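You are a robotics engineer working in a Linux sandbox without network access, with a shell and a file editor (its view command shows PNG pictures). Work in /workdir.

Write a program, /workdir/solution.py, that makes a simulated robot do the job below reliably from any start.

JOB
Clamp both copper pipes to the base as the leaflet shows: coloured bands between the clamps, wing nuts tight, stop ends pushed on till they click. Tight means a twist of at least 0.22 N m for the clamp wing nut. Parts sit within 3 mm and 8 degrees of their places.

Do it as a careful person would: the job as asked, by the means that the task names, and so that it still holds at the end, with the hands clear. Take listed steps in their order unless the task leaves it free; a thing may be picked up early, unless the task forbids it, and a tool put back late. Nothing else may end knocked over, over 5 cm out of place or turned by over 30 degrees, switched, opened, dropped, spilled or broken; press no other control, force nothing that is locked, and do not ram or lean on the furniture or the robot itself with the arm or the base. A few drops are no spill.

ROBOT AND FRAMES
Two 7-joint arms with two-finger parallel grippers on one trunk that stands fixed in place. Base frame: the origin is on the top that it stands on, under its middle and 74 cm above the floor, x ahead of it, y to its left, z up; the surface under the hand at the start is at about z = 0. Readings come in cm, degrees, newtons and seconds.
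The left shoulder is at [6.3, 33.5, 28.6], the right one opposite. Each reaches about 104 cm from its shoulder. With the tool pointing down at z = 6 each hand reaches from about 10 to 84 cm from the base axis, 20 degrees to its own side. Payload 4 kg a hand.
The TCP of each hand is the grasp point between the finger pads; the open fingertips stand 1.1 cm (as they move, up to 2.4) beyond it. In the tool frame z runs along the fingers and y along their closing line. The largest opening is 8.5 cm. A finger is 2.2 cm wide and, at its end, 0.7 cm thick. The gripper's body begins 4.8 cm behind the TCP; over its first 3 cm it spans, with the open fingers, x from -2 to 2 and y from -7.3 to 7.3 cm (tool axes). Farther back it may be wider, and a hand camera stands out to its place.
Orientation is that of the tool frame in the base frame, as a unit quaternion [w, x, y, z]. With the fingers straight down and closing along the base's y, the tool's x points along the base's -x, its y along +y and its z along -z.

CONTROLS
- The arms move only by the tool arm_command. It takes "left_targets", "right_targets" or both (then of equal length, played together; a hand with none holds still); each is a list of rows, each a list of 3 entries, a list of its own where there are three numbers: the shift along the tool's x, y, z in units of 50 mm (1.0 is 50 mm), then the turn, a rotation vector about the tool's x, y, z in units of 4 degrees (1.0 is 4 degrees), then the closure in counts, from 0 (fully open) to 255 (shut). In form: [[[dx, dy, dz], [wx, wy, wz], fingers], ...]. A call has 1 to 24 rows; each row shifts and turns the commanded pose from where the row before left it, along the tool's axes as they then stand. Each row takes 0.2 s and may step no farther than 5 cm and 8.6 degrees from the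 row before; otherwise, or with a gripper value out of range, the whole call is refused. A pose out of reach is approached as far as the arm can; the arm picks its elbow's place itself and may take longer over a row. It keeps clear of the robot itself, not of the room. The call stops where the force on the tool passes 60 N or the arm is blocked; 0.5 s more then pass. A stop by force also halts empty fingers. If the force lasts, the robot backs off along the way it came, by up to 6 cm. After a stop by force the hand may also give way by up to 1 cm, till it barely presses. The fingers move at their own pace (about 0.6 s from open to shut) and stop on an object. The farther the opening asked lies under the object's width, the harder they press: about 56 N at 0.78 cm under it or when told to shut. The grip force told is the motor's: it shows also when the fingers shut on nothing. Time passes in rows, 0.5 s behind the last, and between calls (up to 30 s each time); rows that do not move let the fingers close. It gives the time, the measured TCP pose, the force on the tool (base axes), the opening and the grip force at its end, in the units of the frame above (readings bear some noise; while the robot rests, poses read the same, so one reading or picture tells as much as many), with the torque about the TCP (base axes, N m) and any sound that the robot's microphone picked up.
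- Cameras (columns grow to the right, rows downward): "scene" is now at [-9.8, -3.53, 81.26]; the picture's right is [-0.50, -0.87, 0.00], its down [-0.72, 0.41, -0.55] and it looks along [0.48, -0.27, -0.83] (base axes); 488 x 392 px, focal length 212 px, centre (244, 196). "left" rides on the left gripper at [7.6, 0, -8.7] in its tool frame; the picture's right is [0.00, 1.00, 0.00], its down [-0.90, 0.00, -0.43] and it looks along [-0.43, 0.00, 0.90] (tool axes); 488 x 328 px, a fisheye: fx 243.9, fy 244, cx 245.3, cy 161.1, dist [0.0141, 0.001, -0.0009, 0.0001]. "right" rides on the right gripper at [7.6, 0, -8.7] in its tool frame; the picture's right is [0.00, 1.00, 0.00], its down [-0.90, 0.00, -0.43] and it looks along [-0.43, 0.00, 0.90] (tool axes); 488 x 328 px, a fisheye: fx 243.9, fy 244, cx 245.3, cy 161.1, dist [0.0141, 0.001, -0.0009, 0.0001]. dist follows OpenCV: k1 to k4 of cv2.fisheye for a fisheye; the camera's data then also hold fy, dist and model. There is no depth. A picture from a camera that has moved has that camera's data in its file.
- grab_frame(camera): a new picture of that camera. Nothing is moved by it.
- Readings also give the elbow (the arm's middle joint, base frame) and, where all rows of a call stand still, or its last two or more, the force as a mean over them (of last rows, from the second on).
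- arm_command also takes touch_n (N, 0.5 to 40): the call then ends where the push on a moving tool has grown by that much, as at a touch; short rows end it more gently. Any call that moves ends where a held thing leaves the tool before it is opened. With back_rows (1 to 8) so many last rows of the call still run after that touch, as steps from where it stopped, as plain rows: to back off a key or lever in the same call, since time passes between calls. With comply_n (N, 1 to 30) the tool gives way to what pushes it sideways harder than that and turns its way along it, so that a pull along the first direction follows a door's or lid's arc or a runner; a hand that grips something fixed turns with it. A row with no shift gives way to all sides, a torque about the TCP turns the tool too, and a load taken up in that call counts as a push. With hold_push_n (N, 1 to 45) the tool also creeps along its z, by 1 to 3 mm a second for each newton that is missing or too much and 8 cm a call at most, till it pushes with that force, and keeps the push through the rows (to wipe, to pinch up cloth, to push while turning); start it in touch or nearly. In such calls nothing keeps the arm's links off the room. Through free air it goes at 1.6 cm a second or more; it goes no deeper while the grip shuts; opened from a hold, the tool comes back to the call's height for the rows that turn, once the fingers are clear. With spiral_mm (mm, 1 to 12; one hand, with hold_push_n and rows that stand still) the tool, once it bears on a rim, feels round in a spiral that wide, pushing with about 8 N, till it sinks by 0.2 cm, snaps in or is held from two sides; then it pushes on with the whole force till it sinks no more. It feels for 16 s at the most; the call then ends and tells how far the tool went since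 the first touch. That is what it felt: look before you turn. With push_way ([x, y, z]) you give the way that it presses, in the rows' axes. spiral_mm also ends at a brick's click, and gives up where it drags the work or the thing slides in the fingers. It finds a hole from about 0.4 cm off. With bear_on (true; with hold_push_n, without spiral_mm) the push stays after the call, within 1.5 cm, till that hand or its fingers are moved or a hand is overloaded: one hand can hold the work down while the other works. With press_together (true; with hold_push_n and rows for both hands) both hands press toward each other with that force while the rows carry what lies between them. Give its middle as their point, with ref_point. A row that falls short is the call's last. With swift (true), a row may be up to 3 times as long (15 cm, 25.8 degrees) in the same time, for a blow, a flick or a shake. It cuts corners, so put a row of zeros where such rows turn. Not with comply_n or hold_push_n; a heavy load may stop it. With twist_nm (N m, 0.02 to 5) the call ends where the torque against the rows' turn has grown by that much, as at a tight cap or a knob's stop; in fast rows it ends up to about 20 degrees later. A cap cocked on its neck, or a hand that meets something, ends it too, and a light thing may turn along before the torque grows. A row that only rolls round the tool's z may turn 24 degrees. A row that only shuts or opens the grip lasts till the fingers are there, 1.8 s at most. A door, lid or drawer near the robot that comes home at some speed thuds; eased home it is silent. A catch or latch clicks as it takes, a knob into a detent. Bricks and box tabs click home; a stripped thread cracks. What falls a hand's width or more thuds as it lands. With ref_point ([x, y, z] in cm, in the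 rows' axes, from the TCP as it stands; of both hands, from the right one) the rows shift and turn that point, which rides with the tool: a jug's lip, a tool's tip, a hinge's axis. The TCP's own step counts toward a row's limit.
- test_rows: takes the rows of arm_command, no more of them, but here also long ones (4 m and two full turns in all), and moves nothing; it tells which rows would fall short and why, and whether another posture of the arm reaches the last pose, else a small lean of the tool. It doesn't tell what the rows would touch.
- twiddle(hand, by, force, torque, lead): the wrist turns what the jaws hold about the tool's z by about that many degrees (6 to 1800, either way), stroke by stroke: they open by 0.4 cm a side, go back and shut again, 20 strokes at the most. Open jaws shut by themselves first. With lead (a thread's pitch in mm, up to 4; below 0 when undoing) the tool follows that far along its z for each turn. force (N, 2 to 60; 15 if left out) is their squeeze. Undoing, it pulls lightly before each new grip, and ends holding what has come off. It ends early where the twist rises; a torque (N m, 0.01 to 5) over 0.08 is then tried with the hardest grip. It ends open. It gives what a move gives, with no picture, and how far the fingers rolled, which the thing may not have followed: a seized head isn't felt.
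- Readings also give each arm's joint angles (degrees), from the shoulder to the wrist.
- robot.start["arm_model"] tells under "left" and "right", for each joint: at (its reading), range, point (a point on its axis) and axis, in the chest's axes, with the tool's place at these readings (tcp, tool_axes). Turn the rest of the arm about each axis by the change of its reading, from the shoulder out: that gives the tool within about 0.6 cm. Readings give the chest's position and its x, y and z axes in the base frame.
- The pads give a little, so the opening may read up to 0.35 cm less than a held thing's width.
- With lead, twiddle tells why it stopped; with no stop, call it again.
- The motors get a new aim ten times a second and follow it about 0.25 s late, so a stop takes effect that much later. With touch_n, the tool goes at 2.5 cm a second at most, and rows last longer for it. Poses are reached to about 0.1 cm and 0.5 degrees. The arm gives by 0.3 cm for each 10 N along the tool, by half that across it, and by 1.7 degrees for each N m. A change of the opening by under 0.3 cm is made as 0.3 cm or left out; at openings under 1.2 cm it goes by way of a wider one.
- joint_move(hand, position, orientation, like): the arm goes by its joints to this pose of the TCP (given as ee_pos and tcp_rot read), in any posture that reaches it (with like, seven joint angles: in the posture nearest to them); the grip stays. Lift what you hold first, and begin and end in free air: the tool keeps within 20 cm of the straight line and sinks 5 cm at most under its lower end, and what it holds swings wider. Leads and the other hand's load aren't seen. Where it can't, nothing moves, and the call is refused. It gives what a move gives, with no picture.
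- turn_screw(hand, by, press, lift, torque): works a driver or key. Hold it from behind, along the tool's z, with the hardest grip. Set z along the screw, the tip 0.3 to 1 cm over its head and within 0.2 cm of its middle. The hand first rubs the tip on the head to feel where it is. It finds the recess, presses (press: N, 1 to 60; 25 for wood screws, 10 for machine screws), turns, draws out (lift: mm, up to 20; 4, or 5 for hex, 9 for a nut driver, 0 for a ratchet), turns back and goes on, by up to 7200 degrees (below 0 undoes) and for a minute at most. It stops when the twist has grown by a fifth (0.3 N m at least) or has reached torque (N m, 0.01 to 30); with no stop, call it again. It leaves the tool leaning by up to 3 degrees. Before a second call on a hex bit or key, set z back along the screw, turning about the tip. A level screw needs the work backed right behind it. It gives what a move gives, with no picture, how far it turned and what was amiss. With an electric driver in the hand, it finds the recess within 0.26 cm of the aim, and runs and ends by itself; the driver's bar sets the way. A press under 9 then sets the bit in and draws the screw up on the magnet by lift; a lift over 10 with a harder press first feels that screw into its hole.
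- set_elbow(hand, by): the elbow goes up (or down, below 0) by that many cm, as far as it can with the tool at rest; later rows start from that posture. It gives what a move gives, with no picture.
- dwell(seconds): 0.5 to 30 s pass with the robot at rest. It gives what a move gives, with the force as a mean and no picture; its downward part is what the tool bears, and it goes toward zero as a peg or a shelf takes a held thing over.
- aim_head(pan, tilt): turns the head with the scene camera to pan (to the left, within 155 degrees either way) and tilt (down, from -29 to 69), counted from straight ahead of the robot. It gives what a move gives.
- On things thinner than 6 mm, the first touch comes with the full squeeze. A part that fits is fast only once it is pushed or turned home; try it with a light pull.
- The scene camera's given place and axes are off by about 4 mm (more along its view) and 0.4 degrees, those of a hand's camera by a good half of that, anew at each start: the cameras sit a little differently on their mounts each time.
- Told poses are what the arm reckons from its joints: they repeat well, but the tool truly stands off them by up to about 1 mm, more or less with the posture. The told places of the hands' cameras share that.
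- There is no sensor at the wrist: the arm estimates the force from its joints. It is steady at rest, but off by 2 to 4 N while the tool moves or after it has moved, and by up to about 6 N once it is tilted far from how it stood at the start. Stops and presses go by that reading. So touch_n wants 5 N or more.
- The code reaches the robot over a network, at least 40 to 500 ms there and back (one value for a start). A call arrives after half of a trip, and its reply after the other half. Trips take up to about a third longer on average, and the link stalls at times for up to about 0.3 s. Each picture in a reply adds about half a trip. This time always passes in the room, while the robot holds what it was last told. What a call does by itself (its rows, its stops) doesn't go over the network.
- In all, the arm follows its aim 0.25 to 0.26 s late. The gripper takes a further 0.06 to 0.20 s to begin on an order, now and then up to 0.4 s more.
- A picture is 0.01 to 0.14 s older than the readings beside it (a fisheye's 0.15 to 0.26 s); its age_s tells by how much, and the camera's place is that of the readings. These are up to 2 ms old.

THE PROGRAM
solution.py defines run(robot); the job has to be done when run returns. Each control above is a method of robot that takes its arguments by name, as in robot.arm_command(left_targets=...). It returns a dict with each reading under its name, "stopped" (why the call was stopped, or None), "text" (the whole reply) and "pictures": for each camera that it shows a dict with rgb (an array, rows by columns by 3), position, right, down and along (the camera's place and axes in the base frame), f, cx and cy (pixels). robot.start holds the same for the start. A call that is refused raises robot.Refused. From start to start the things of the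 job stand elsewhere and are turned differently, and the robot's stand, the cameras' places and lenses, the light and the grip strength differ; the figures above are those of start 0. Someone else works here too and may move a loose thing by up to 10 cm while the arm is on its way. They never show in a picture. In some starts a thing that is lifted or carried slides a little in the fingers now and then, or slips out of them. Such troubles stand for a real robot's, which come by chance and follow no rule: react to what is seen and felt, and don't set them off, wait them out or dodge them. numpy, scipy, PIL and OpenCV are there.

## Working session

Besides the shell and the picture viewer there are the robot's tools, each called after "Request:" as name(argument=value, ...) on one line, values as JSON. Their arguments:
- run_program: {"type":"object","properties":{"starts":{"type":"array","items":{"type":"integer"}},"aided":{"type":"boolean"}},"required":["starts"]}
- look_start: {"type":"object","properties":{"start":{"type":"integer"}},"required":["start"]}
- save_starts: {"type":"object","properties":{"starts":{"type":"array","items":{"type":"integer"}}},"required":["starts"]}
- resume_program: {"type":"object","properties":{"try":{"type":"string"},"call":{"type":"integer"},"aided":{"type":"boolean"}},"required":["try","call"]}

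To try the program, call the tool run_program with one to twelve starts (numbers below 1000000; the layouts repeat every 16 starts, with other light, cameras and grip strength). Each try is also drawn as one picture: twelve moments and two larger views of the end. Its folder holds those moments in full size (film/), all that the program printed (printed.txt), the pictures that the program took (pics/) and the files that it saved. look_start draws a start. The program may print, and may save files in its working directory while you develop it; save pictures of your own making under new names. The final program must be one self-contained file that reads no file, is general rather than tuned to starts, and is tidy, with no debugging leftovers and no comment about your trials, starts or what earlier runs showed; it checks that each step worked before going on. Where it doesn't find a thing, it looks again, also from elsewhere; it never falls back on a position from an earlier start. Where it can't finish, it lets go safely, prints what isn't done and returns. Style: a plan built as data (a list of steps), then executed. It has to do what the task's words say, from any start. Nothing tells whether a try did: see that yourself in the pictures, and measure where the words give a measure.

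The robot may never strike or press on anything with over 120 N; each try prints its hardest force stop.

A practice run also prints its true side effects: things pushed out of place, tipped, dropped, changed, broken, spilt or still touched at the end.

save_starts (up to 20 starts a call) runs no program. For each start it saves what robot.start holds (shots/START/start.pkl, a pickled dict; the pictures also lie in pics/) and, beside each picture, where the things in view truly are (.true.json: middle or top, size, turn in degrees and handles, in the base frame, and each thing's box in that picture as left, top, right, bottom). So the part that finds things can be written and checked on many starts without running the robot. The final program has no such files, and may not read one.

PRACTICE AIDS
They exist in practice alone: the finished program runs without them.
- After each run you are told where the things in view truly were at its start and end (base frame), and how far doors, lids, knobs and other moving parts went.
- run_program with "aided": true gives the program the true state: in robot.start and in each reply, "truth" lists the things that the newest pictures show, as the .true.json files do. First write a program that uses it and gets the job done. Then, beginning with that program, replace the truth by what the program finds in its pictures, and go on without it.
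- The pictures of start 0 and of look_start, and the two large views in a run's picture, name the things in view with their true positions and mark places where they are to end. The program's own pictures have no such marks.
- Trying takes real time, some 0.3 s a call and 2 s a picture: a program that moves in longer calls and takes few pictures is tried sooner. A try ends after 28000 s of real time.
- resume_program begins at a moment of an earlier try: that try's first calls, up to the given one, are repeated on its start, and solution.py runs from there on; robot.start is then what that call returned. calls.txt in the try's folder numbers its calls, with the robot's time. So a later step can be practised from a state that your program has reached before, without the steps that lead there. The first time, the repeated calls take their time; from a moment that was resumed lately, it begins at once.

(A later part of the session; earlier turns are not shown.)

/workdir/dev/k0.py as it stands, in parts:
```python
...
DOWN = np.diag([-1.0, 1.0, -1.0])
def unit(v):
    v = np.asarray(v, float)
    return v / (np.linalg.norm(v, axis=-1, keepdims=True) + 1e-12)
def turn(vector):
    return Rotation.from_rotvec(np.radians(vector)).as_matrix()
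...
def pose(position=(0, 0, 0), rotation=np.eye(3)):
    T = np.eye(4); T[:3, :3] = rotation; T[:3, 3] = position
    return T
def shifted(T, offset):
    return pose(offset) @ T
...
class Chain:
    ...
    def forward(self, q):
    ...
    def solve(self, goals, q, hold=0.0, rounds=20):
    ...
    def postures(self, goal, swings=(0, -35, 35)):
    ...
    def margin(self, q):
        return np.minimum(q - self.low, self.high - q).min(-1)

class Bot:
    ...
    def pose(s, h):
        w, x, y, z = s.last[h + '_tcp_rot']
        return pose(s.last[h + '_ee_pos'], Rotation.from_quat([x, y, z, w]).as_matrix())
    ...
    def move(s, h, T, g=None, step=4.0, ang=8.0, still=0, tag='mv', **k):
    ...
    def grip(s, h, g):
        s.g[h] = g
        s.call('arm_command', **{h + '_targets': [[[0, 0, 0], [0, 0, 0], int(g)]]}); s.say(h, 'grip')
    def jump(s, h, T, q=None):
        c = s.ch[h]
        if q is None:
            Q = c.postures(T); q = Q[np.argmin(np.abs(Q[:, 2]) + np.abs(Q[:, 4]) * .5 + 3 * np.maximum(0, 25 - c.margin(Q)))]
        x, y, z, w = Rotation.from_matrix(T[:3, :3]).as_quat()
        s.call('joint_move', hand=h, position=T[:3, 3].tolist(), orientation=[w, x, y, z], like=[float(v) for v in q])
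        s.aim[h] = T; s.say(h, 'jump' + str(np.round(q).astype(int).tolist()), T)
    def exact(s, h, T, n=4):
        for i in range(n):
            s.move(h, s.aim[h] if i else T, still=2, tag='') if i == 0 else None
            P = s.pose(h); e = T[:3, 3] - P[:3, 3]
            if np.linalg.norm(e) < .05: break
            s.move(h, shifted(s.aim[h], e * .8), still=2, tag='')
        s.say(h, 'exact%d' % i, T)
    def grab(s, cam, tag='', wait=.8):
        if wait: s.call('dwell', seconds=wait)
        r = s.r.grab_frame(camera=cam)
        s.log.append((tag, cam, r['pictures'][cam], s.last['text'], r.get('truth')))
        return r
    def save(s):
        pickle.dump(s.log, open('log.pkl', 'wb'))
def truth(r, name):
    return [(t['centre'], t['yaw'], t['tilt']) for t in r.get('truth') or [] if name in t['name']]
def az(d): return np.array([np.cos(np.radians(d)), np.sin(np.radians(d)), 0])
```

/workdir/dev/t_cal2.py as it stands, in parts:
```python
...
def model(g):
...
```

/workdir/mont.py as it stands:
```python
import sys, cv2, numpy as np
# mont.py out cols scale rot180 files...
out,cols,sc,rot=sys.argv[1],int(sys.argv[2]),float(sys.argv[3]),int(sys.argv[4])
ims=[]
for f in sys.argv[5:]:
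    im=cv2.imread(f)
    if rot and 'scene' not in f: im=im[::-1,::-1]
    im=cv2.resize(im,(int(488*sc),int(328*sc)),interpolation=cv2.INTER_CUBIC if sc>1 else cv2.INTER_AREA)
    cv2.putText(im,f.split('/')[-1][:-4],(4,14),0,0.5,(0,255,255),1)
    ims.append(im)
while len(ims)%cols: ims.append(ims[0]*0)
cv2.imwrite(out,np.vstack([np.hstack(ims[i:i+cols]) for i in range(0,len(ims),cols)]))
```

View /workdir/v/a.png

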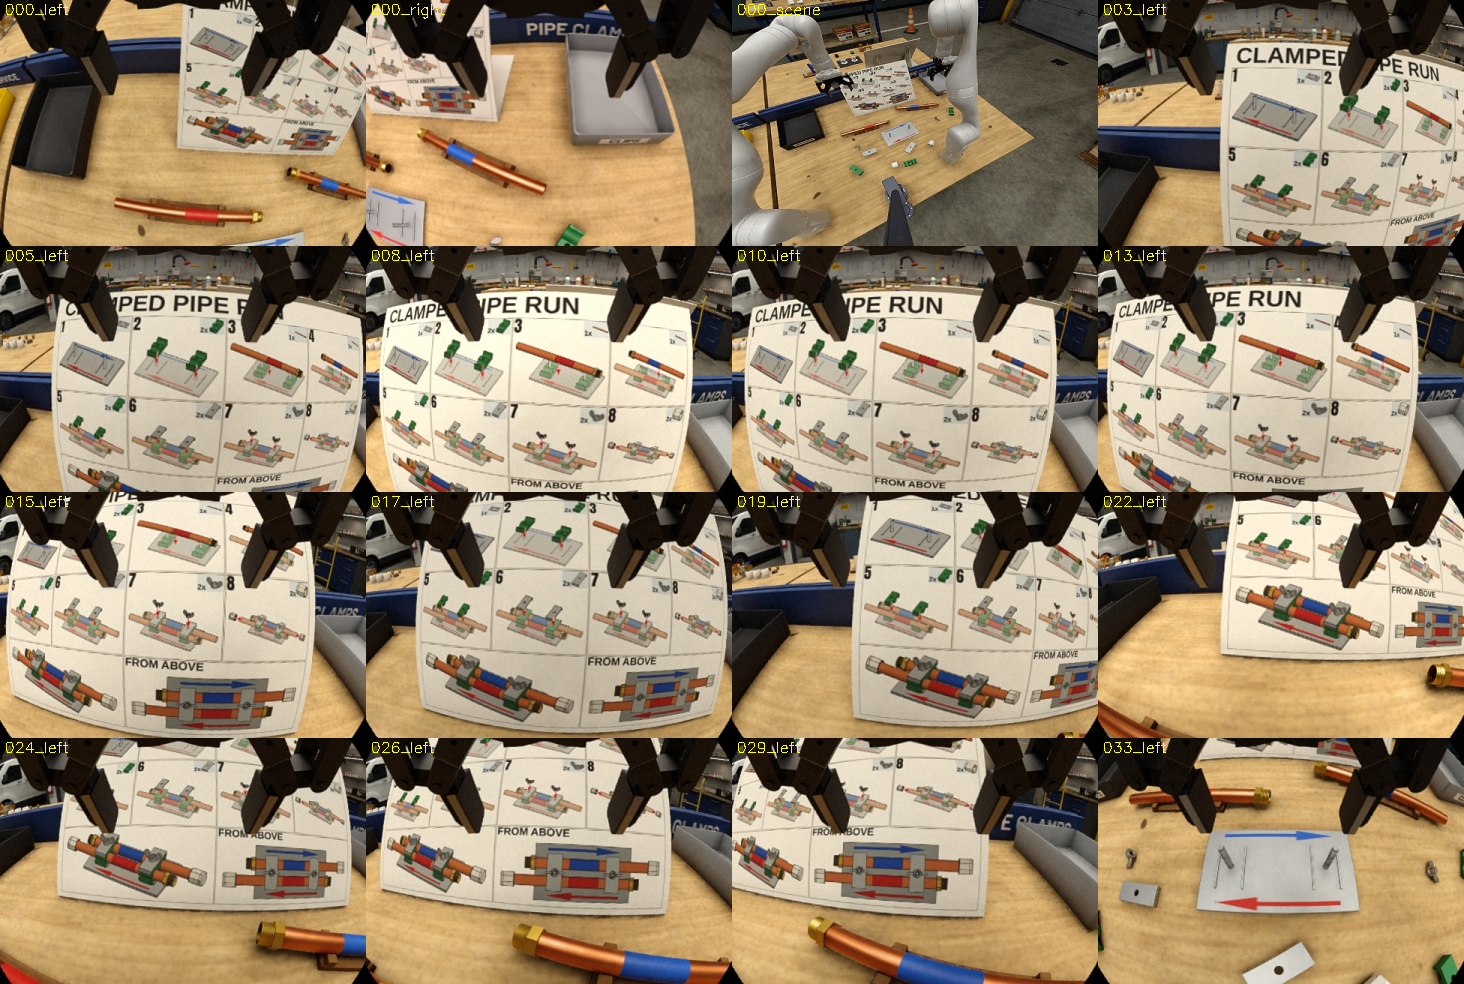

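```bash
cd /workdir; python3 - <<'E'
import pickle
s=pickle.load(open('shots/0/start.pkl','rb'))
print(s.keys()); print(s['arm_model']['left'])
open('dev/model.py','w').write('MODEL0 = %r\nCHEST0 = %r\n'%(s['arm_model'],s['chest position']))
E
sed -i "s/s.ch = {h: Chain(robot.start\['arm_model'\].*/s.ch = {h: Chain(robot.start.get('arm_model', MODEL0)[h], np.array(CHEST0)) for h in s.g}/" dev/k0.py
cat >> dev/k0.py <<'E'
def reach(opening):
    return np.interp(opening, [0, 1.8, 3.5, 5.2, 7.0, 8.52], [2.43, 2.43, 2.33, 2.05, 1.6, 1.1])
def counts(opening):
    return int(round(np.clip((8.52 - opening) * 30, 0, 255)))
def frame(z, x):
    z = unit(z); x = unit(x - z * (x @ z))
    return np.stack([x, np.cross(z, x), z], 1)
def tool(tip, z, x, opening):
    return pose(np.array(tip, float) - unit(z) * reach(opening), frame(z, x))
CAM = np.array([7.6, 0, -8.7]); CAMZ = np.array([-.4309, 0, .9024])
def looking(target, R, d):
    return pose(np.array(target, float) - R @ (CAM + CAMZ * d), R)
def back(T, d): return shifted(T, -T[:3, 2] * d)
def up(T, d): return shifted(T, Z * d)
def cs(a): return np.cos(np.radians(a)), np.sin(np.radians(a))
def show(r, *names):
    for t in r.get('truth') or []:
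        if any(n in t['name'] for n in names): print('   ', t['name'], t['centre'], t['yaw'], t['tilt'], {k: v for k, v in t.items() if k not in ('name', 'centre', 'yaw', 'tilt', 'size', 'box', 'foot_top_z')} or '')
E
cat > dev/e4.py <<'E'
def run(robot):
    b = Bot(robot)
    park = {'left': pose([25, 62, 30], DOWN), 'right': pose([25, -62, 30], DOWN)}
    for h in ('left', 'right'):
        T = b.pose(h); b.move(h, pose([38, T[1, 3], 32], DOWN), tag='')
    h = 'left'
    # watcher
    b.jump('right', looking([34.5, 6.7, 1], frame(-Z * .6 + Y * .8, -Z), 22) if False else looking([34.5, 6.7, 1], frame(-Z * .5 + Y * .87, Z), 16))
    C = np.array([34.5, 6.7, 0]); u = az(-60); c, s = cs(40)
    z = -Z * c + u * s; x = -u * c - Z * s
    K = C - u * .45 + Z * .12
    T = tool(K - x * 1.0, z, x, 3.9)
    b.jump(h, up(T, 8)); b.grip(h, counts(5.2)); show(b.grab(h), 'nut')
    b.move(h, up(T, 1)); b.exact(h, T); show(b.grab(h), 'nut'); b.grab('right')
    b.grip(h, counts(3.3)); show(b.grab(h), 'nut'); b.grab('right')
    b.move(h, up(T, 10)); show(b.grab(h), 'nut'); b.grab('right')
    c, s = cs(53); z2 = -Z * c + u * s; x2 = u * c + Z * s
    T2 = tool(C + Z * 1.0, z2, x2, 3.9)
    b.jump(h, up(T2, 10)); show(b.grab(h), 'nut'); b.grab('right')
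    b.move(h, up(T2, 1)); b.move(h, up(T2, -.6), touch_n=5, step=.2); show(b.grab(h), 'nut'); b.grab('right')
    b.grip(h, counts(5.2)); show(b.grab(h), 'nut'); b.grab('right')
    b.move(h, up(T2, 8)); show(b.grab(h), 'nut'); b.grab('right')
    b.save()
E
cat dev/model.py dev/k0.py dev/e4.py > solution.py
```

```text
dict_keys(['stopped', 'text', 't', 'left_ee_pos', 'left_tcp_rot', 'left_wrist_force', 'left_ft_torque', 'left_opening', 'left_grasp_force', 'left_joint angles', 'left_elbow', 'right_ee_pos', 'right_tcp_rot', 'right_wrist_force', 'right_ft_torque', 'right_opening', 'right_grasp_force', 'right_joint angles', 'right_elbow', 'chest position', 'chest axes', 'head pan, tilt', 'pictures', 'arm_model'])
{'at': [28.63, 41.69, -15.22, 49.51, 10.04, 89.77, 139.85], 'range': [[-175.0, 175.0], [-126.0, 126.0], [-175.0, 175.0], [2.0, 145.0], [-175.0, 175.0], [-117.0, 117.0], [-175.0, 175.0]], 'point': [[6.0, 33.0, -12.83], [6.26, 33.47, 0.0], [18.85, 27.33, 15.71], [30.72, 20.14, 31.53], [46.25, 6.23, 31.58], [54.34, -0.62, 31.54], [54.34, -0.64, 14.8]], 'axis': [[0.0, 0.0, -1.0], [0.4791, 0.8778, 0.0], [0.5839, -0.3187, 0.7467], [0.6343, 0.7531, -0.1746], [0.7645, -0.6447, -0.0033], [0.6447, 0.7645, -0.0002], [0.0005, -0.0006, -1.0]], 'slides': [False, False, False, False, False, False, False], 'tcp': [54.35, -0.65, 0.59], 'tool_axes': [[-1.0, -0.0001, -0.0005], [-0.0001, 1.0, -0.0006], [0.0005, -0.0006, -1.0]]}
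```

Request:
run_program(starts=[0], aided=true)

```text
start 0: the program crashed; ended at 13 s after 3 calls; force stops 0; side effects: none; picture: runs/006_start0/film.png
truly, at the start (base frame, cm): clamp shell middle [12.1, -13.3, 0.9], turned 170.0 degrees; clamp shell middle [21.2, 11.6, 0.9], turned -66.0 degrees; clamp cover plate middle [28.6, 2.2, 0.5], turned -2.0 degrees; clamp shell middle [33.4, -55.0, 0.9], turned -123.0 degrees; clamp shell middle [15.3, -42.8, 0.9], turned -63.0 degrees; clamp cover plate middle [20.8, -18.2, 0.5], turned 31.0 degrees; red banded pipe middle [45.6, -2.4, 1.9], turned -96.0 degrees; blue banded pipe middle [47.8, -38.0, 1.9], turned -110.0 degrees; clamp wing nut middle [34.5, 6.7, 0.6], turned -150.0 degrees; clamp wing nut middle [32.3, -43.1, 0.6], turned 5.0 degrees; pipe stop end middle [14.6, -5.9, 1.5], turned 73.0 degrees; pipe stop end middle [17.3, -29.1, 1.5], turned 124.0 degrees; blue pipe holder middle [47.7, -38.3, 0.8], turned -110.0 degrees; red pipe holder middle [45.6, -2.1, 0.8], turned -96.0 degrees; grey parts bin middle [64.0, -66.0, 3.0], turned -90.0 degrees; pipe run leaflet middle [67.2, -21.6, 13.3], turned -94.0 degrees
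truly, at the end (base frame, cm): clamp shell middle [12.1, -13.3, 0.9], turned 170.0 degrees; clamp shell middle [9.8, 6.3, 0.9], turned -95.0 degrees; clamp cover plate middle [21.0, -2.8, 0.5], turned 32.0 degrees; clamp shell middle [33.4, -55.0, 0.9], turned -123.0 degrees; clamp shell middle [15.3, -42.8, 0.9], turned -63.0 degrees; clamp cover plate middle [20.8, -18.2, 0.5], turned 31.0 degrees; red banded pipe middle [24.0, 1.5, 1.9], turned 55.0 degrees; blue banded pipe middle [47.8, -38.0, 1.9], turned -110.0 degrees; clamp wing nut middle [22.2, -1.2, 1.0], turned -30.0 degrees; clamp wing nut middle [32.3, -43.1, 0.6], turned 5.0 degrees; pipe stop end middle [14.6, -5.9, 1.5], turned 73.0 degrees; pipe stop end middle [17.3, -29.1, 1.5], turned 124.0 degrees; red pipe holder middle [25.6, 0.5, 0.8], turned -35.0 degrees; clamp base middle [32.9, -18.0, 2.8], turned -89.0 degrees; pipe run leaflet middle [67.2, -21.6, 13.3], turned -94.0 degrees; black parts bin middle [64.0, 30.0, 3.0], turned -90.0 degrees
jump[14, 61, -1, 133, 69, -63, 15] r 12.5 [34.5, 1.38, 3.23] err [0.0, 0.01, -0.02] 0.3 F [0.6, -1.8, 1.7] [0.02, -0.03, 0.16] o 8.52 0.2 [14, 60, -1, 132, 69, -63, 14] 
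Traceback (most recent call last):
  File "solution.py", line 162, in run
    b.jump(h, up(T, 8)); b.grip(h, counts(5.2)); show(b.grab(h), 'nut')
    ~~~~~~^^^^^^^^^^^^^
  File "solution.py", line 111, in jump
    Q = c.postures(T); q = Q[np.argmin(np.abs(Q[:, 2]) + np.abs(Q[:, 4]) * .5 + 3 * np.maximum(0, 25 - c.margin(Q)))]
                             ~~~~~~~~~^^^^^^^^^^^^^^^^^^^^^^^^^^^^^^^^^^^^^^^^^^^^^^^^^^^^^^^^^^^^^^^^^^^^^^^^^^^^^^
ValueError: attempt to get argmin of an empty sequence
```

```bash
cd /workdir; python3 - <<'E'
import json,glob
for s in (0,1,3,6,9,13):
    D={}
    for f in glob.glob(f'shots/{s}/pics/*.true.json'):
        d=json.load(open(f)); d=d if isinstance(d,list) else d['things']
        for t in d: D[(t['name'],tuple(t['centre']))]=t
    print(s, [(k[0][-12:],k[1][:2],D[k]['yaw']) for k in D if any(n in k[0] for n in('leaflet','base','bin','holder'))])
    print('   ',[(k[0][6:11],k[1][:2]) for k in D if not any(n in k[0] for n in('leaflet','base','bin','holder','banded'))])
E
python3 mont.py v/a.png 4 0.8 1 shots/{0,1,2,3,4,5,6,7,8,9,10,11,12,13,14,15}/pics/000_scene.png
```

```text
0 [(' pipe holder', (47.7, -38.3), -110.0), (' pipe holder', (45.6, -2.1), -96.0), ('ey parts bin', (64.0, -66.0), -90.0), (' run leaflet', (67.2, -21.6), -94.0)]
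    [('shell', (12.1, -13.3)), ('shell', (21.2, 11.6)), ('cover', (28.6, 2.2)), ('shell', (33.4, -55.0)), ('shell', (15.3, -42.8)), ('cover', (20.8, -18.2)), ('wing ', (34.5, 6.7)), ('wing ', (32.3, -43.1)), ('top e', (14.6, -5.9)), ('top e', (17.3, -29.1))]
1 [(' pipe holder', (44.9, 2.3), -87.0), (' pipe holder', (46.4, 42.2), -105.0), ('clamp base', (33.0, 22.0), -90.0), ('ck parts bin', (64.0, 70.0), -90.0)]
    [('shell', (21.7, 44.3)), ('shell', (14.7, 54.8)), ('cover', (20.1, 18.8)), ('shell', (29.5, 5.3)), ('shell', (14.1, -10.2)), ('cover', (55.4, 14.7)), ('wing ', (33.3, 55.6)), ('wing ', (39.9, -18.6)), ('top e', (34.4, 40.7)), ('top e', (11.4, 15.7))]
3 [(' pipe holder', (42.5, 0.0), -81.0), (' pipe holder', (40.5, 34.7), -101.0), ('clamp base', (28.0, 17.0), -90.0), (' run leaflet', (61.3, 19.3), -97.0)]
    [('shell', (10.9, 14.7)), ('shell', (22.1, 37.1)), ('cover', (29.3, 56.5)), ('shell', (24.9, -2.5)), ('shell', (23.3, -15.6)), ('cover', (4.6, -14.4)), ('wing ', (33.3, 44.9)), ('wing ', (31.9, -0.3)), ('top e', (13.1, 25.9)), ('top e', (17.5, 0.6))]
6 [(' pipe holder', (44.1, 1.5), -87.0), ('clamp base', (33.0, -18.0), -90.0), ('ey parts bin', (64.0, -66.0), -90.0), (' pipe holder', (47.4, -32.9), -86.0)]
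    [('shell', (13.8, -20.4)), ('shell', (25.5, 13.4)), ('cover', (8.9, -9.1)), ('shell', (36.8, -42.7)), ('shell', (23.0, -40.4)), ('cover', (13.8, -45.0)), ('wing ', (39.6, 23.2)), ('wing ', (23.4, -55.1)), ('top e', (32.6, -4.5)), ('top e', (33.5, -35.6))]
9 [(' pipe holder', (43.8, 40.7), -94.0), (' pipe holder', (51.0, 7.4), -73.0), ('clamp base', (33.0, 22.0), -90.0), (' run leaflet', (68.5, 22.7), -92.0)]
    [('shell', (26.6, 39.5)), ('shell', (12.6, 49.8)), ('cover', (53.0, 34.2)), ('shell', (14.7, 26.2)), ('shell', (11.5, -8.6)), ('cover', (40.2, 3.6)), ('wing ', (41.7, 66.8)), ('wing ', (33.2, -2.8)), ('top e', (18.6, 37.8)), ('top e', (17.1, 9.0))]
13 [(' pipe holder', (43.0, 4.6), -88.0), (' pipe holder', (43.3, 44.1), -95.0), (' run leaflet', (62.7, 25.6), -84.0), ('clamp base', (33.0, 22.0), -90.0)]
    [('shell', (21.7, 19.9)), ('shell', (9.1, 45.6)), ('cover', (19.8, 44.8)), ('shell', (27.6, 5.0)), ('shell', (12.6, -7.3)), ('cover', (37.4, -9.4)), ('wing ', (31.2, 55.2)), ('wing ', (43.2, -14.2)), ('top e', (21.6, 34.1)), ('top e', (13.9, 12.6))]
```

View /workdir/v/a.png

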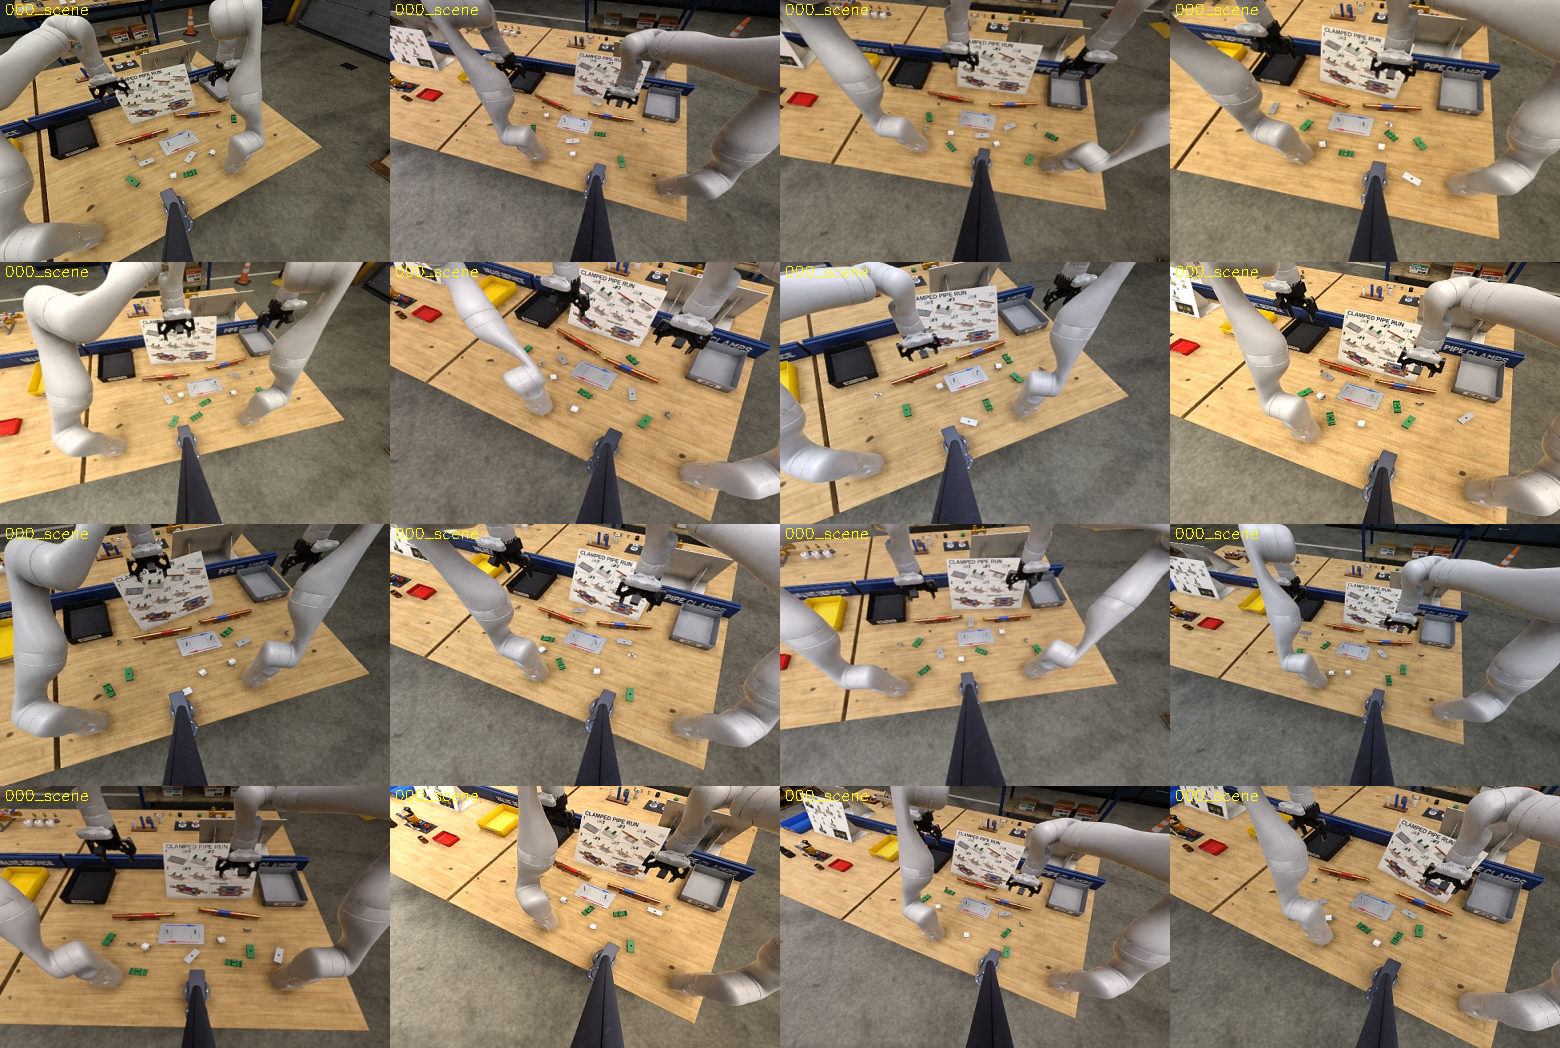

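```bash
cd /workdir; cat > dev/k1.py <<'E'

# ---- collision model (dev)
def box(T, centre, size):
    return T @ pose(centre), np.array(size, float) / 2
class Boxes:
    def __init__(self, boxes):
        frames = np.array([b[0] for b in boxes])
        self.axes = frames[:, :3, :3].transpose(1, 0, 2).reshape(3, -1)
        self.offset = np.einsum('mi,mij->mj', frames[:, :3, 3], frames[:, :3, :3])
        self.half = np.array([b[1] for b in boxes])
    def distance(self, points):
        d = np.abs((points @ self.axes).reshape(*points.shape[:-1], -1, 3) - self.offset) - self.half
        return (np.linalg.norm(np.maximum(d, 0), axis=-1) + np.minimum(d.max(-1), 0)).min(-1)
def hand_spheres(opening):
    h, r = opening / 2, reach(opening)
    S = [(x, s * (h + .37), r - z, .4) for s in (-1, 1) for x in (-.7, 0, .7) for z in (.4, 1.4, 2.6)]
    S += [(0, s * (h + 1.2), r - 4.6, 1.4) for s in (-1, 1)] + [(0, s * (2 + h * .7), -5, 2.2) for s in (-1, 1)]
    S += [(0, 0, -8.8, 4), (0, 0, -12, 4.2), (7.2, 0, -9.8, 2.2), (4.5, 0, -12, 2.5), (0, 0, -17, 4.9), (0, 0, -22, 4.9)]
    return np.array(S)
def spheres(chain, q, opening):
    points, _, T = chain.forward(q)
    S = hand_spheres(opening)
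    f = np.array([.5, .75, 1])[:, None]
    P = np.concatenate([S[:, :3] @ T[:, :3, :3].transpose(0, 2, 1) + T[:, None, :3, 3], points[:, None, 1] * (1 - f) + points[:, None, 3] * f, points[:, None, 3] * (1 - f * 1.33 + .33) + points[:, None, 5] * (f * 1.33 - .33)], 1)
    return P, np.r_[S[:, 3], 5.5, 6, 7, 5.5, 5.5, 6.2]
I4 = np.eye(4)
def room(base):
    B = [box(I4, (0, 0, -50), (400, 400, 100)), box(I4, (0, 0, 4), (11, 11, 8)), box(I4, (2, 0, 9), (12, 5.6, 6)),
         box(pose((-1, 0, 10), turn((0, -7, 0))), (0, 0, 40), (7, 7, 80)), box(I4, (6, 33, 14), (9.5, 9.5, 28)), box(I4, (6, -33, 14), (9.5, 9.5, 28)),
         box(pose((base[0] + 21, base[1], 0), turn((0, 36, 0))), (10, 0, 16), (20, 54, 34))]
    return B
def clear(b, h, Q, opening, boxes):
    P, r = spheres(b.ch[h], Q, opening)
    return (boxes.distance(P) - r).min(1)
def go(b, h, T, then=(), opening=None, W=None, dry=False):
    c = b.ch[h]; o = b.last[h + '_opening'] if opening is None else opening
    Q = c.postures(T, (0, -25, 25, -50, 50, -80, 80)); assert len(Q), 'no posture'
    W = W or b.world; cost = .3 * np.abs(Q[:, 2]) + .2 * np.abs(Q[:, 4]) + .3 * np.abs(Q - b.q(h)).max(1) + 50 * (Q[:, 5] < 0); q = Q
    for G in [T] + list(then):
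        q, ok = c.solve(G, q); cost += 1e4 * ~ok + 5 * np.maximum(0, 15 - c.margin(q)) + 1e3 * (c.margin(q) < 2)
    cost += 1e3 * (clear(b, h, Q, o, W) < 0)
    q = Q[cost.argmin()]; q0 = b.q(h)
    line = lambda a, e: a + np.linspace(0, 1, 20)[1:, None] * (e - a)
    best = (clear(b, h, line(q0, q), o, b.sky).min(), [q])
    if dry or cost.min() > 900: print('cost', cost.min(), np.round(q), 'path', best[0]); assert cost.min() < 900
    if dry: return
    if best[0] < 0:
        rng = np.random.default_rng(0); found = []
        for i in range(150):
            v = (q0 + q) / 2 + rng.normal(0, [15, 25, 10, 25, 10, 25, 0])
            if c.margin(v) > 5 and clear(b, h, np.vstack([line(q0, v), line(v, q)]), o, b.sky).min() > 0: found.append((np.abs(v - q0).max() + np.abs(q - v).max(), i, v))
        assert found, 'no path'
        v = min(found)[2]; b.jump(h, c.forward(v)[2][0], v)
    b.jump(h, T, q)
def setup(robot, base=(33, -18)):
    b = Bot(robot); b.world = Boxes(room(base)); b.sky = Boxes(room(base) + [box(I4, (0, 0, 1.8), (400, 400, 3.6)), box(I4, (base[0], base[1], 3), (9, 16, 8))])
    for h in b.g: b.g[h] = counts(robot.start[h + '_opening'])
    return b
def watch(target, yaw, pitch, d):
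    c, s = cs(pitch); z = az(yaw) * c - Z * s; R = frame(z, -Z)
    R = R @ turn((0, 8, 0))
    return pose(np.array(target, float) - z * d - R @ CAM, R)
PARK = {'left': pose([25, 62, 30], DOWN), 'right': pose([25, -62, 30], DOWN)}
E
cat > dev/e4.py <<'E'
def run(robot):
    b = setup(robot)
    for h in ('left', 'right'):
        T = b.pose(h); b.move(h, pose([38, T[1, 3], 32], DOWN), tag='')
    h = 'left'
    C = np.array([34.5, 6.7, 0]); u = az(-60); c, s = cs(40)
    z = -Z * c + u * s; x = -u * c - Z * s
    K = C - u * .45 + Z * .12
    T = tool(K - x * 1.0, z, x, 3.9)
    go(b, h, up(T, 8), [T]); b.grip(h, counts(5.2)); show(b.grab(h), 'nut')
    go(b, 'right', watch(C + Z * 2, 60, 35, 20))
    b.move(h, up(T, 1)); b.exact(h, T); show(b.grab(h), 'nut'); b.grab('right')
    b.grip(h, counts(3.3)); show(b.grab(h), 'nut'); b.grab('right')
    b.move(h, up(T, 10)); show(b.grab(h), 'nut'); b.grab('right')
    c, s = cs(53); z2 = -Z * c + u * s; x2 = u * c + Z * s
    T2 = tool(C + Z * 1.0, z2, x2, 3.9)
    go(b, h, up(T2, 10), [T2]); show(b.grab(h), 'nut'); b.grab('right')
    b.move(h, up(T2, 1)); b.move(h, up(T2, -.6), touch_n=5, step=.2); show(b.grab(h), 'nut'); b.grab('right')
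    b.grip(h, counts(5.2)); show(b.grab(h), 'nut'); b.grab('right')
    b.move(h, up(T2, 8)); show(b.grab(h), 'nut'); b.grab('right')
    b.save()
E
cat > dev/fake.py <<'E'
import sys, pickle, numpy as np
from scipy.spatial.transform import Rotation
sys.path.insert(0,'/workdir')
import importlib.util
spec=importlib.util.spec_from_file_location('sol','/workdir/solution.py'); sol=importlib.util.module_from_spec(spec); spec.loader.exec_module(sol)
class Fake:
    class Refused(Exception): pass
    def __init__(s,start):
        s.start=pickle.load(open(f'/workdir/shots/{start}/start.pkl','rb')); s.r=dict(s.start); s.r['text']=''
        s.ch={h:sol.Chain(s.start['arm_model'][h],np.array(s.start['chest position'])) for h in('left','right')}
        s.q={h:np.array(s.start[h+'_joint angles']) for h in s.ch}; s.t=0
    def out(s):
        s.r=dict(s.r); s.r['t']=round(s.t,1)
        for h in s.ch:
            T=s.ch[h].forward(s.q[h])[2][0]; x,y,z,w=Rotation.from_matrix(T[:3,:3]).as_quat()
            s.r.update({h+'_ee_pos':T[:3,3].round(2).tolist(),h+'_tcp_rot':[w,x,y,z],h+'_joint angles':s.q[h].tolist()})
        return s.r
    def arm_command(s,**k):
        for h in s.ch:
            T=s.ch[h].forward(s.q[h])[2][0]
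            for d,w,g in k.get(h+'_targets',[]):
                T=T@sol.pose(np.array(d)*5,sol.turn(np.array(w)*4)); s.q[h]=s.ch[h].solve(T,s.q[h][None])[0][0]; s.r[h+'_opening']=8.52-g/30; s.t+=.2
                if s.ch[h].margin(s.q[h])<0: print('LIMIT',h,s.q[h].round())
        s.t+=.5; return s.out()
    def joint_move(s,hand,position,orientation,like):
        s.t+=np.abs(np.array(like)-s.q[hand]).max()/16; s.q[hand]=np.array(like); return s.out()
    def dwell(s,seconds): s.t+=seconds; return s.out()
    def twiddle(s,**k): return s.out()
    def grab_frame(s,camera): return {'pictures':{camera:None}}
import os; os.chdir('/tmp')
sol.run(Fake(int(sys.argv[1])))
E
cat dev/model.py dev/k0.py dev/k1.py dev/e4.py > solution.py; python3 dev/fake.py 0 | cut -c1-200
```

```text
Traceback (most recent call last):
  File "/workdir/dev/fake.py", line 31, in <module>
    sol.run(Fake(int(sys.argv[1])))
    ~~~~~~~^^^^^^^^^^^^^^^^^^^^^^^^
  File "/workdir/solution.py", line 222, in run
    go(b, h, up(T, 8), [T]); b.grip(h, counts(5.2)); show(b.grab(h), 'nut')
    ~~^^^^^^^^^^^^^^^^^^^^^
  File "/workdir/solution.py", line 186, in go
    Q = c.postures(T, (0, -25, 25, -50, 50, -80, 80)); assert len(Q), 'no posture'
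                                                              ~~~^^^
AssertionError: no posture
```

```bash
cd /workdir; cat > dev/e4.py <<'E'
def run(robot):
    b = setup(robot)
    for h in ('left', 'right'):
        T = b.pose(h); b.move(h, pose([38, T[1, 3], 32], DOWN), tag='')
    h = 'left'
    C = np.array([34.5, 6.7, 0]); u = az(-60)
    T = tool(C - u * .35 + Z * .1, -Z, -u, 3.9)
    go(b, h, up(T, 8), [T]); b.grip(h, counts(5.2)); show(b.grab(h), 'nut')
    go(b, 'right', watch(C + Z * 2, 70, 35, 22))
    b.move(h, up(T, 1)); b.exact(h, T); b.grab('right')
    b.grip(h, counts(3.3)); show(b.grab(h), 'nut'); b.grab('right')
    b.move(h, up(T, 3)); u = az(-133); C = np.array([36, 12, 0]); T = tool(C - u * .35 + Z * .1, -Z, -u, 3.9)
    b.move(h, up(T, 3)); show(b.grab(h), 'nut'); b.move(h, T); b.grip(h, counts(5.2)); b.move(h, up(T, 8))
    r = b.grab(h); show(r, 'nut')
    for cen, yaw, tilt in truth(r, 'nut'):
        if cen[1] > 0: C = np.array([cen[0], cen[1], 0]); u = az(yaw + 90)
    c, s = cs(40)
    z = -Z * c + u * s; x = -u * c - Z * s
    K = C - u * .45 + Z * .12
    T = tool(K - x * 1.0, z, x, 3.9)
    go(b, h, up(T, 8), [T]); show(b.grab(h), 'nut')
    b.move(h, up(T, 1)); b.exact(h, T); show(b.grab(h), 'nut'); b.grab('right')
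    b.grip(h, counts(3.3)); show(b.grab(h), 'nut'); b.grab('right')
    b.move(h, up(T, 10)); show(b.grab(h), 'nut'); b.grab('right')
    c, s = cs(53); z2 = -Z * c + u * s; x2 = u * c + Z * s
    T2 = tool(C + Z * 1.0, z2, x2, 3.9)
    go(b, h, up(T2, 10), [T2]); show(b.grab(h), 'nut'); b.grab('right')
    b.move(h, up(T2, 1)); b.move(h, up(T2, -.6), touch_n=5, step=.2); show(b.grab(h), 'nut'); b.grab('right')
    b.grip(h, counts(5.2)); show(b.grab(h), 'nut'); b.grab('right')
    b.move(h, up(T2, 8)); show(b.grab(h), 'nut'); b.grab('right')
    b.save()
E
cat dev/model.py dev/k0.py dev/k1.py dev/e4.py > solution.py; python3 dev/fake.py 0 | cut -c1-200
```

```text
jump[8, 38, -50, 114, 39, 48, 159] l 5.1 [34.32, 7.0, 10.36] err [-0.01, -0.0, -0.0] 0.0 F [0.0, 0.0, 0.0] [0.0, 0.0, 0.0] o 8.52 0.0 [8, 38, -50, 114, 39, 48, 159] ['']
grip l 5.8 [34.32, 7.0, 10.36] F [0.0, 0.0, 0.0] [0.0, 0.0, 0.0] o 5.186666666666666 0.0 [8, 38, -50, 114, 39, 48, 159] ['']Traceback (most recent call last):
  File "/workdir/dev/fake.py", line 31, in <module>
    sol.run(Fake(int(sys.argv[1])))
    ~~~~~~~^^^^^^^^^^^^^^^^^^^^^^^^
  File "/workdir/solution.py", line 221, in run
    go(b, 'right', watch(C + Z * 2, 70, 35, 22))
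    ~~^^^^^^^^^^^^^^^^^^^^^^^^^^^^^^^^^^^^^^^^^^
  File "/workdir/solution.py", line 186, in go
    Q = c.postures(T, (0, -25, 25, -50, 50, -80, 80)); assert len(Q), 'no posture'
                                                              ~~~^^^
AssertionError: no posture
```

```bash
cd /workdir; cat >> dev/k1.py <<'E'
def spy(b, h, target, yaw, pitch=35, d=22):
    o = 'left' if h == 'right' else 'right'; P2, r2 = spheres(b.ch[o], b.q(o), 8.5)
    for dy in (0, 15, -15, 30, -30, 45, -45, 60, -60, 90, -90):
        for dp in (0, 12, 24):
            T = watch(target, yaw + dy, pitch + dp, d); Q = b.ch[h].postures(T, (0, -25, 25, -50, 50, -80, 80))
            Q = Q[(b.ch[h].margin(Q) > 6) & (Q[:, 5] > 0)] if len(Q) else Q
            if len(Q):
                P, r = spheres(b.ch[h], Q, 8.5)
                gap = (np.linalg.norm(P[:, :, None] - P2[:, None], axis=-1) - r[:, None] - r2).min((1, 2))
                if ((clear(b, h, Q, 8.5, b.sky) > 0) & (gap > 2)).any():
                    print('spy', yaw + dy, pitch + dp); return go(b, h, T)
    assert 0
E
sed -i "s/go(b, 'right', watch(C + Z \* 2, 70, 35, 22))/spy(b, 'right', [35,9,2], 40)/" dev/e4.py
cat dev/model.py dev/k0.py dev/k1.py dev/e4.py > solution.py; python3 dev/fake.py 0 | cut -c1-200
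```

```text
jump[8, 38, -50, 114, 39, 48, 159] l 5.1 [34.32, 7.0, 10.36] err [-0.01, -0.0, -0.0] 0.0 F [0.0, 0.0, 0.0] [0.0, 0.0, 0.0] o 8.52 0.0 [8, 38, -50, 114, 39, 48, 159] ['']
grip l 5.8 [34.32, 7.0, 10.36] F [0.0, 0.0, 0.0] [0.0, 0.0, 0.0] o 5.186666666666666 0.0 [8, 38, -50, 114, 39, 48, 159] ['']Traceback (most recent call last):
  File "/workdir/dev/fake.py", line 31, in <module>
    sol.run(Fake(int(sys.argv[1])))
    ~~~~~~~^^^^^^^^^^^^^^^^^^^^^^^^
  File "/workdir/solution.py", line 233, in run
    spy(b, 'right', [35,9,2], 40)
    ~~~^^^^^^^^^^^^^^^^^^^^^^^^^^
  File "/workdir/solution.py", line 224, in spy
    assert 0
           ^
AssertionError
```

```bash
cd /workdir; cat > /tmp/t.py <<'E'
exec(open('/workdir/solution.py').read())
c=Chain(MODEL0['right'],np.array(CHEST0)); W=Boxes(room((33,-18))+[box(I4, (0, 0, 1.8), (400, 400, 3.6))])
for yaw in (0,30,60,90,120):
  for p in (20,35,50):
    T=watch([35,9,2],yaw,p,22); Q=c.postures(T,(0, -25, 25, -50, 50, -80, 80))
    if len(Q):
        P,r=spheres(c,Q,8.5); d=W.distance(P)-r
        print(yaw,p,T[:3,3].round(),Q[c.margin(Q).argmax()].round(),d.min(1).max().round(1),d[0].argmin())
    else: print(yaw,p,T[:3,3].round())
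E
python3 /tmp/t.py
```

```text
0 20 [26.  9. 12.] [101.  49.   0. 111.  70.  67.  22.] -0.6 31
0 35 [29.  9. 14.] [ 73.  40. -25. 110.  73.  68.  34.] 2.3 32
0 50 [32.  9. 16.] [ 45.  41. -50. 105.  71.  70.  51.] 10.6 31
30 20 [27.  4. 12.] [ -40.  -78. -103.  144.   22.  -33.   77.] 0.3 33
30 35 [29.  6. 14.] [ 34.  60. -77. 136. 108.  96.  40.] 4.3 33
30 50 [32.  7. 16.] [ 21.  52. -79. 120.  92.  73.  67.] 10.6 15
60 20 [30.  1. 12.]
60 35 [32.  3. 14.]
60 50 [33.  6. 16.] [  3.  48. -79. 125.  94.  46. 103.] 10.6 6
90 20 [35. -0. 12.] [-35.  80. -72. 134. -43. -11. -46.] 4.6 24
90 35 [35.  3. 14.] [-22.  59. -74. 129.  96.  14. 152.] 9.3 6
90 50 [35.  6. 16.] [  -9.   55.  -79.  116. -112.  -35.  -12.] 10.5 6
120 20 [40.  1. 12.] [-19.  69. -55.  98. -14.  47. -66.] 4.6 24
120 35 [38.  3. 14.] [ -18.   74.  -81.  100.   34.   47. -119.] 9.2 15
120 50 [37.  6. 16.] [   2.   46.  -52.   99.    4.   42. -104.] 10.5 15
```

```bash
cd /workdir; sed -i "s/spy(b, 'right', \[35,9,2\], 40)/spy(b, 'right', [35,9,2], 115, 15, 27)/" dev/e4.py
cat dev/model.py dev/k0.py dev/k1.py dev/e4.py > solution.py; python3 dev/fake.py 0 | cut -c1-150
```

```text
jump[8, 38, -50, 114, 39, 48, 159] l 5.1 [34.32, 7.0, 10.36] err [-0.01, -0.0, -0.0] 0.0 F [0.0, 0.0, 0.0] [0.0, 0.0, 0.0] o 8.52 0.0 [8, 38, -50, 114
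grip l 5.8 [34.32, 7.0, 10.36] F [0.0, 0.0, 0.0] [0.0, 0.0, 0.0] o 5.186666666666666 0.0 [8, 38, -50, 114, 39, 48, 159] ['']
spy 115 15
jump[-26, 68, -49, 99, -23, 52, -55] r 12.3 [41.38, -4.69, 12.58] err [-0.0, -0.0, -0.0] 0.0 F [0.0, 0.0, 0.0] [0.0, 0.0, 0.0] o 8.52 0.0 [-26, 68, -4
mv l 13.2 [34.33, 7.0, 3.36] err [0.0, -0.0, -0.0] 0.0 F [0.0, 0.0, 0.0] [0.0, 0.0, 0.0] o 5.186666666666666 0.0 [14, 44, -41, 117, 49, 37, 151] ['']
exact0 l 14.3 [34.33, 7.0, 2.36] err [0.0, -0.0, -0.0] 0.0 F [0.0, 0.0, 0.0] [0.0, 0.0, 0.0] o 5.186666666666666 0.0 [15, 45, -40, 117, 51, 36, 150] [
grip l 15.8 [34.33, 7.0, 2.36] F [0.0, 0.0, 0.0] [0.0, 0.0, 0.0] o 3.286666666666666 0.0 [15, 45, -40, 117, 51, 36, 150] ['']
mv l 18.1 [34.33, 7.0, 5.36] err [0.0, -0.0, -0.0] 0.0 F [0.0, 0.0, 0.0] [0.0, 0.0, 0.0] o 3.286666666666666 0.0 [12, 42, -44, 116, 46, 40, 154] ['']
LIMIT left [  5.  45. -51. 118.  53.  44. 179.]
LIMIT left [  3.  46. -53. 118.  54.  45. 186.]
LIMIT left [  1.  47. -55. 118.  56.  46. 193.]
LIMIT left [ -0.  48. -56. 119.  57.  47. 200.]
LIMIT left [ -2.  48. -58. 119.  58.  48. 206.]
LIMIT left [ -4.  49. -60. 119.  60.  49. 213.]
LIMIT left [ -5.  50. -61. 119.  61.  50. 220.]
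mv l 20.6 [36.24, 12.26, 5.36] err [0.0, 0.0, -0.0] 0.0 F [0.0, 0.0, 0.0] [0.0, 0.0, 0.0] o 3.286666666666666 0.0 [-5, 50, -61, 119, 61, 50, 220] ['']
LIMIT left [ -3.  53. -57. 120.  66.  47. 216.]
mv l 22.1 [36.24, 12.26, 2.36] err [0.0, 0.0, -0.0] 0.0 F [0.0, 0.0, 0.0] [0.0, 0.0, 0.0] o 3.286666666666666 0.0 [-3, 53, -57, 120, 66, 47, 216] ['']
LIMIT left [ -3.  53. -57. 120.  66.  47. 216.]
grip l 22.8 [36.24, 12.26, 2.36] F [0.0, 0.0, 0.0] [0.0, 0.0, 0.0] o 5.186666666666666 0.0 [-3, 53, -57, 120, 66, 47, 216] ['']
LIMIT left [ -6.  49. -62. 119.  59.  51. 222.]
LIMIT left [ -9.  45. -67. 117.  53.  56. 227.]
mv l 23.7 [36.24, 12.26, 10.37] err [0.0, 0.0, 0.01] 0.0 F [0.0, 0.0, 0.0] [0.0, 0.0, 0.0] o 5.186666666666666 0.0 [-9, 45, -67, 117, 53, 56, 227] [''
jump[7, 41, 0, 106, -35, 64, -29] l 40.5 [36.78, 12.83, 10.5] err [0.0, -0.0, 0.0] 0.0 F [0.0, 0.0, 0.0] [0.0, 0.0, 0.0] o 5.186666666666666 0.0 [7, 4
mv l 42.2 [36.78, 12.83, 3.5] err [0.0, -0.0, 0.0] 0.0 F [0.0, 0.0, 0.0] [0.0, 0.0, 0.0] o 5.186666666666666 0.0 [6, 49, -1, 107, -38, 56, -24] ['']
exact0 l 43.3 [36.78, 12.83, 2.5] err [0.0, -0.0, 0.0] 0.0 F [0.0, 0.0, 0.0] [0.0, 0.0, 0.0] o 5.186666666666666 0.0 [6, 51, -1, 107, -38, 55, -23] ['
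grip l 45.6 [36.78, 12.83, 2.5] F [0.0, 0.0, 0.0] [0.0, 0.0, 0.0] o 3.286666666666666 0.0 [6, 51, -1, 107, -38, 55, -23] ['']
mv l 48.3 [36.78, 12.83, 12.5] err [0.0, -0.0, 0.0] 0.0 F [0.0, 0.0, 0.0] [0.0, 0.0, 0.0] o 3.286666666666666 0.0 [7, 38, 0, 105, -35, 67, -31] ['']
jump[-28, 61, -51, 98, -3, 64, 119] l 59.2 [37.23, 13.32, 12.36] err [-0.0, -0.0, -0.0] 0.0 F [0.0, 0.0, 0.0] [0.0, 0.0, 0.0] o 3.286666666666666 0.0 
mv l 61.9 [37.23, 13.32, 3.36] err [-0.0, -0.0, -0.0] 0.0 F [0.0, 0.0, 0.0] [0.0, 0.0, 0.0] o 3.286666666666666 0.0 [-26, 70, -46, 98, 2, 57, 123] [''
mv l 64.0 [37.23, 13.32, 1.76] err [-0.0, -0.0, -0.0] 0.0 F [0.0, 0.0, 0.0] [0.0, 0.0, 0.0] o 3.286666666666666 0.0 [-25, 72, -45, 97, 3, 56, 123] [''
grip l 66.3 [37.23, 13.32, 1.76] F [0.0, 0.0, 0.0] [0.0, 0.0, 0.0] o 5.186666666666666 0.0 [-25, 72, -45, 97, 3, 56, 123] ['']
mv l 69.0 [37.23, 13.32, 10.36] err [-0.0, -0.0, -0.0] 0.0 F [0.0, 0.0, 0.0] [0.0, 0.0, 0.0] o 5.186666666666666 0.0 [-27, 63, -50, 98, -2, 62, 120] [
```

```bash
cd /workdir; sed -i "s/-Z, -u, 3.9/-Z, u, 3.9/g; s/115, 15, 27/115, 18, 30/" dev/e4.py
cat dev/model.py dev/k0.py dev/k1.py dev/e4.py > solution.py; python3 dev/fake.py 0 | cut -c1-150 | grep -E "LIMIT|jump"
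```

```text
jump[43, 27, 1, 115, -1, 38, 18] l 9.6 [34.33, 7.0, 10.36] err [0.0, -0.0, -0.0] 0.0 F [0.0, 0.0, 0.0] [0.0, 0.0, 0.0] o 8.52 0.0 [43, 27, 1, 115, -1,
jump[1, 51, 0, 100, -57, 78, -27] r 18.2 [42.35, -6.75, 14.29] err [0.0, 0.0, 0.0] 0.0 F [0.0, 0.0, 0.0] [0.0, 0.0, 0.0] o 8.52 0.0 [1, 51, 0, 100, -5
jump[7, 41, 0, 106, -35, 64, -29] l 37.3 [36.78, 12.83, 10.5] err [0.0, -0.0, 0.0] 0.0 F [0.0, 0.0, 0.0] [0.0, 0.0, 0.0] o 5.186666666666666 0.0 [7, 4
jump[-28, 61, -51, 98, -3, 64, 119] l 56.1 [37.23, 13.32, 12.36] err [-0.0, -0.0, -0.0] 0.0 F [0.0, 0.0, 0.0] [0.0, 0.0, 0.0] o 3.286666666666666 0.0 
```

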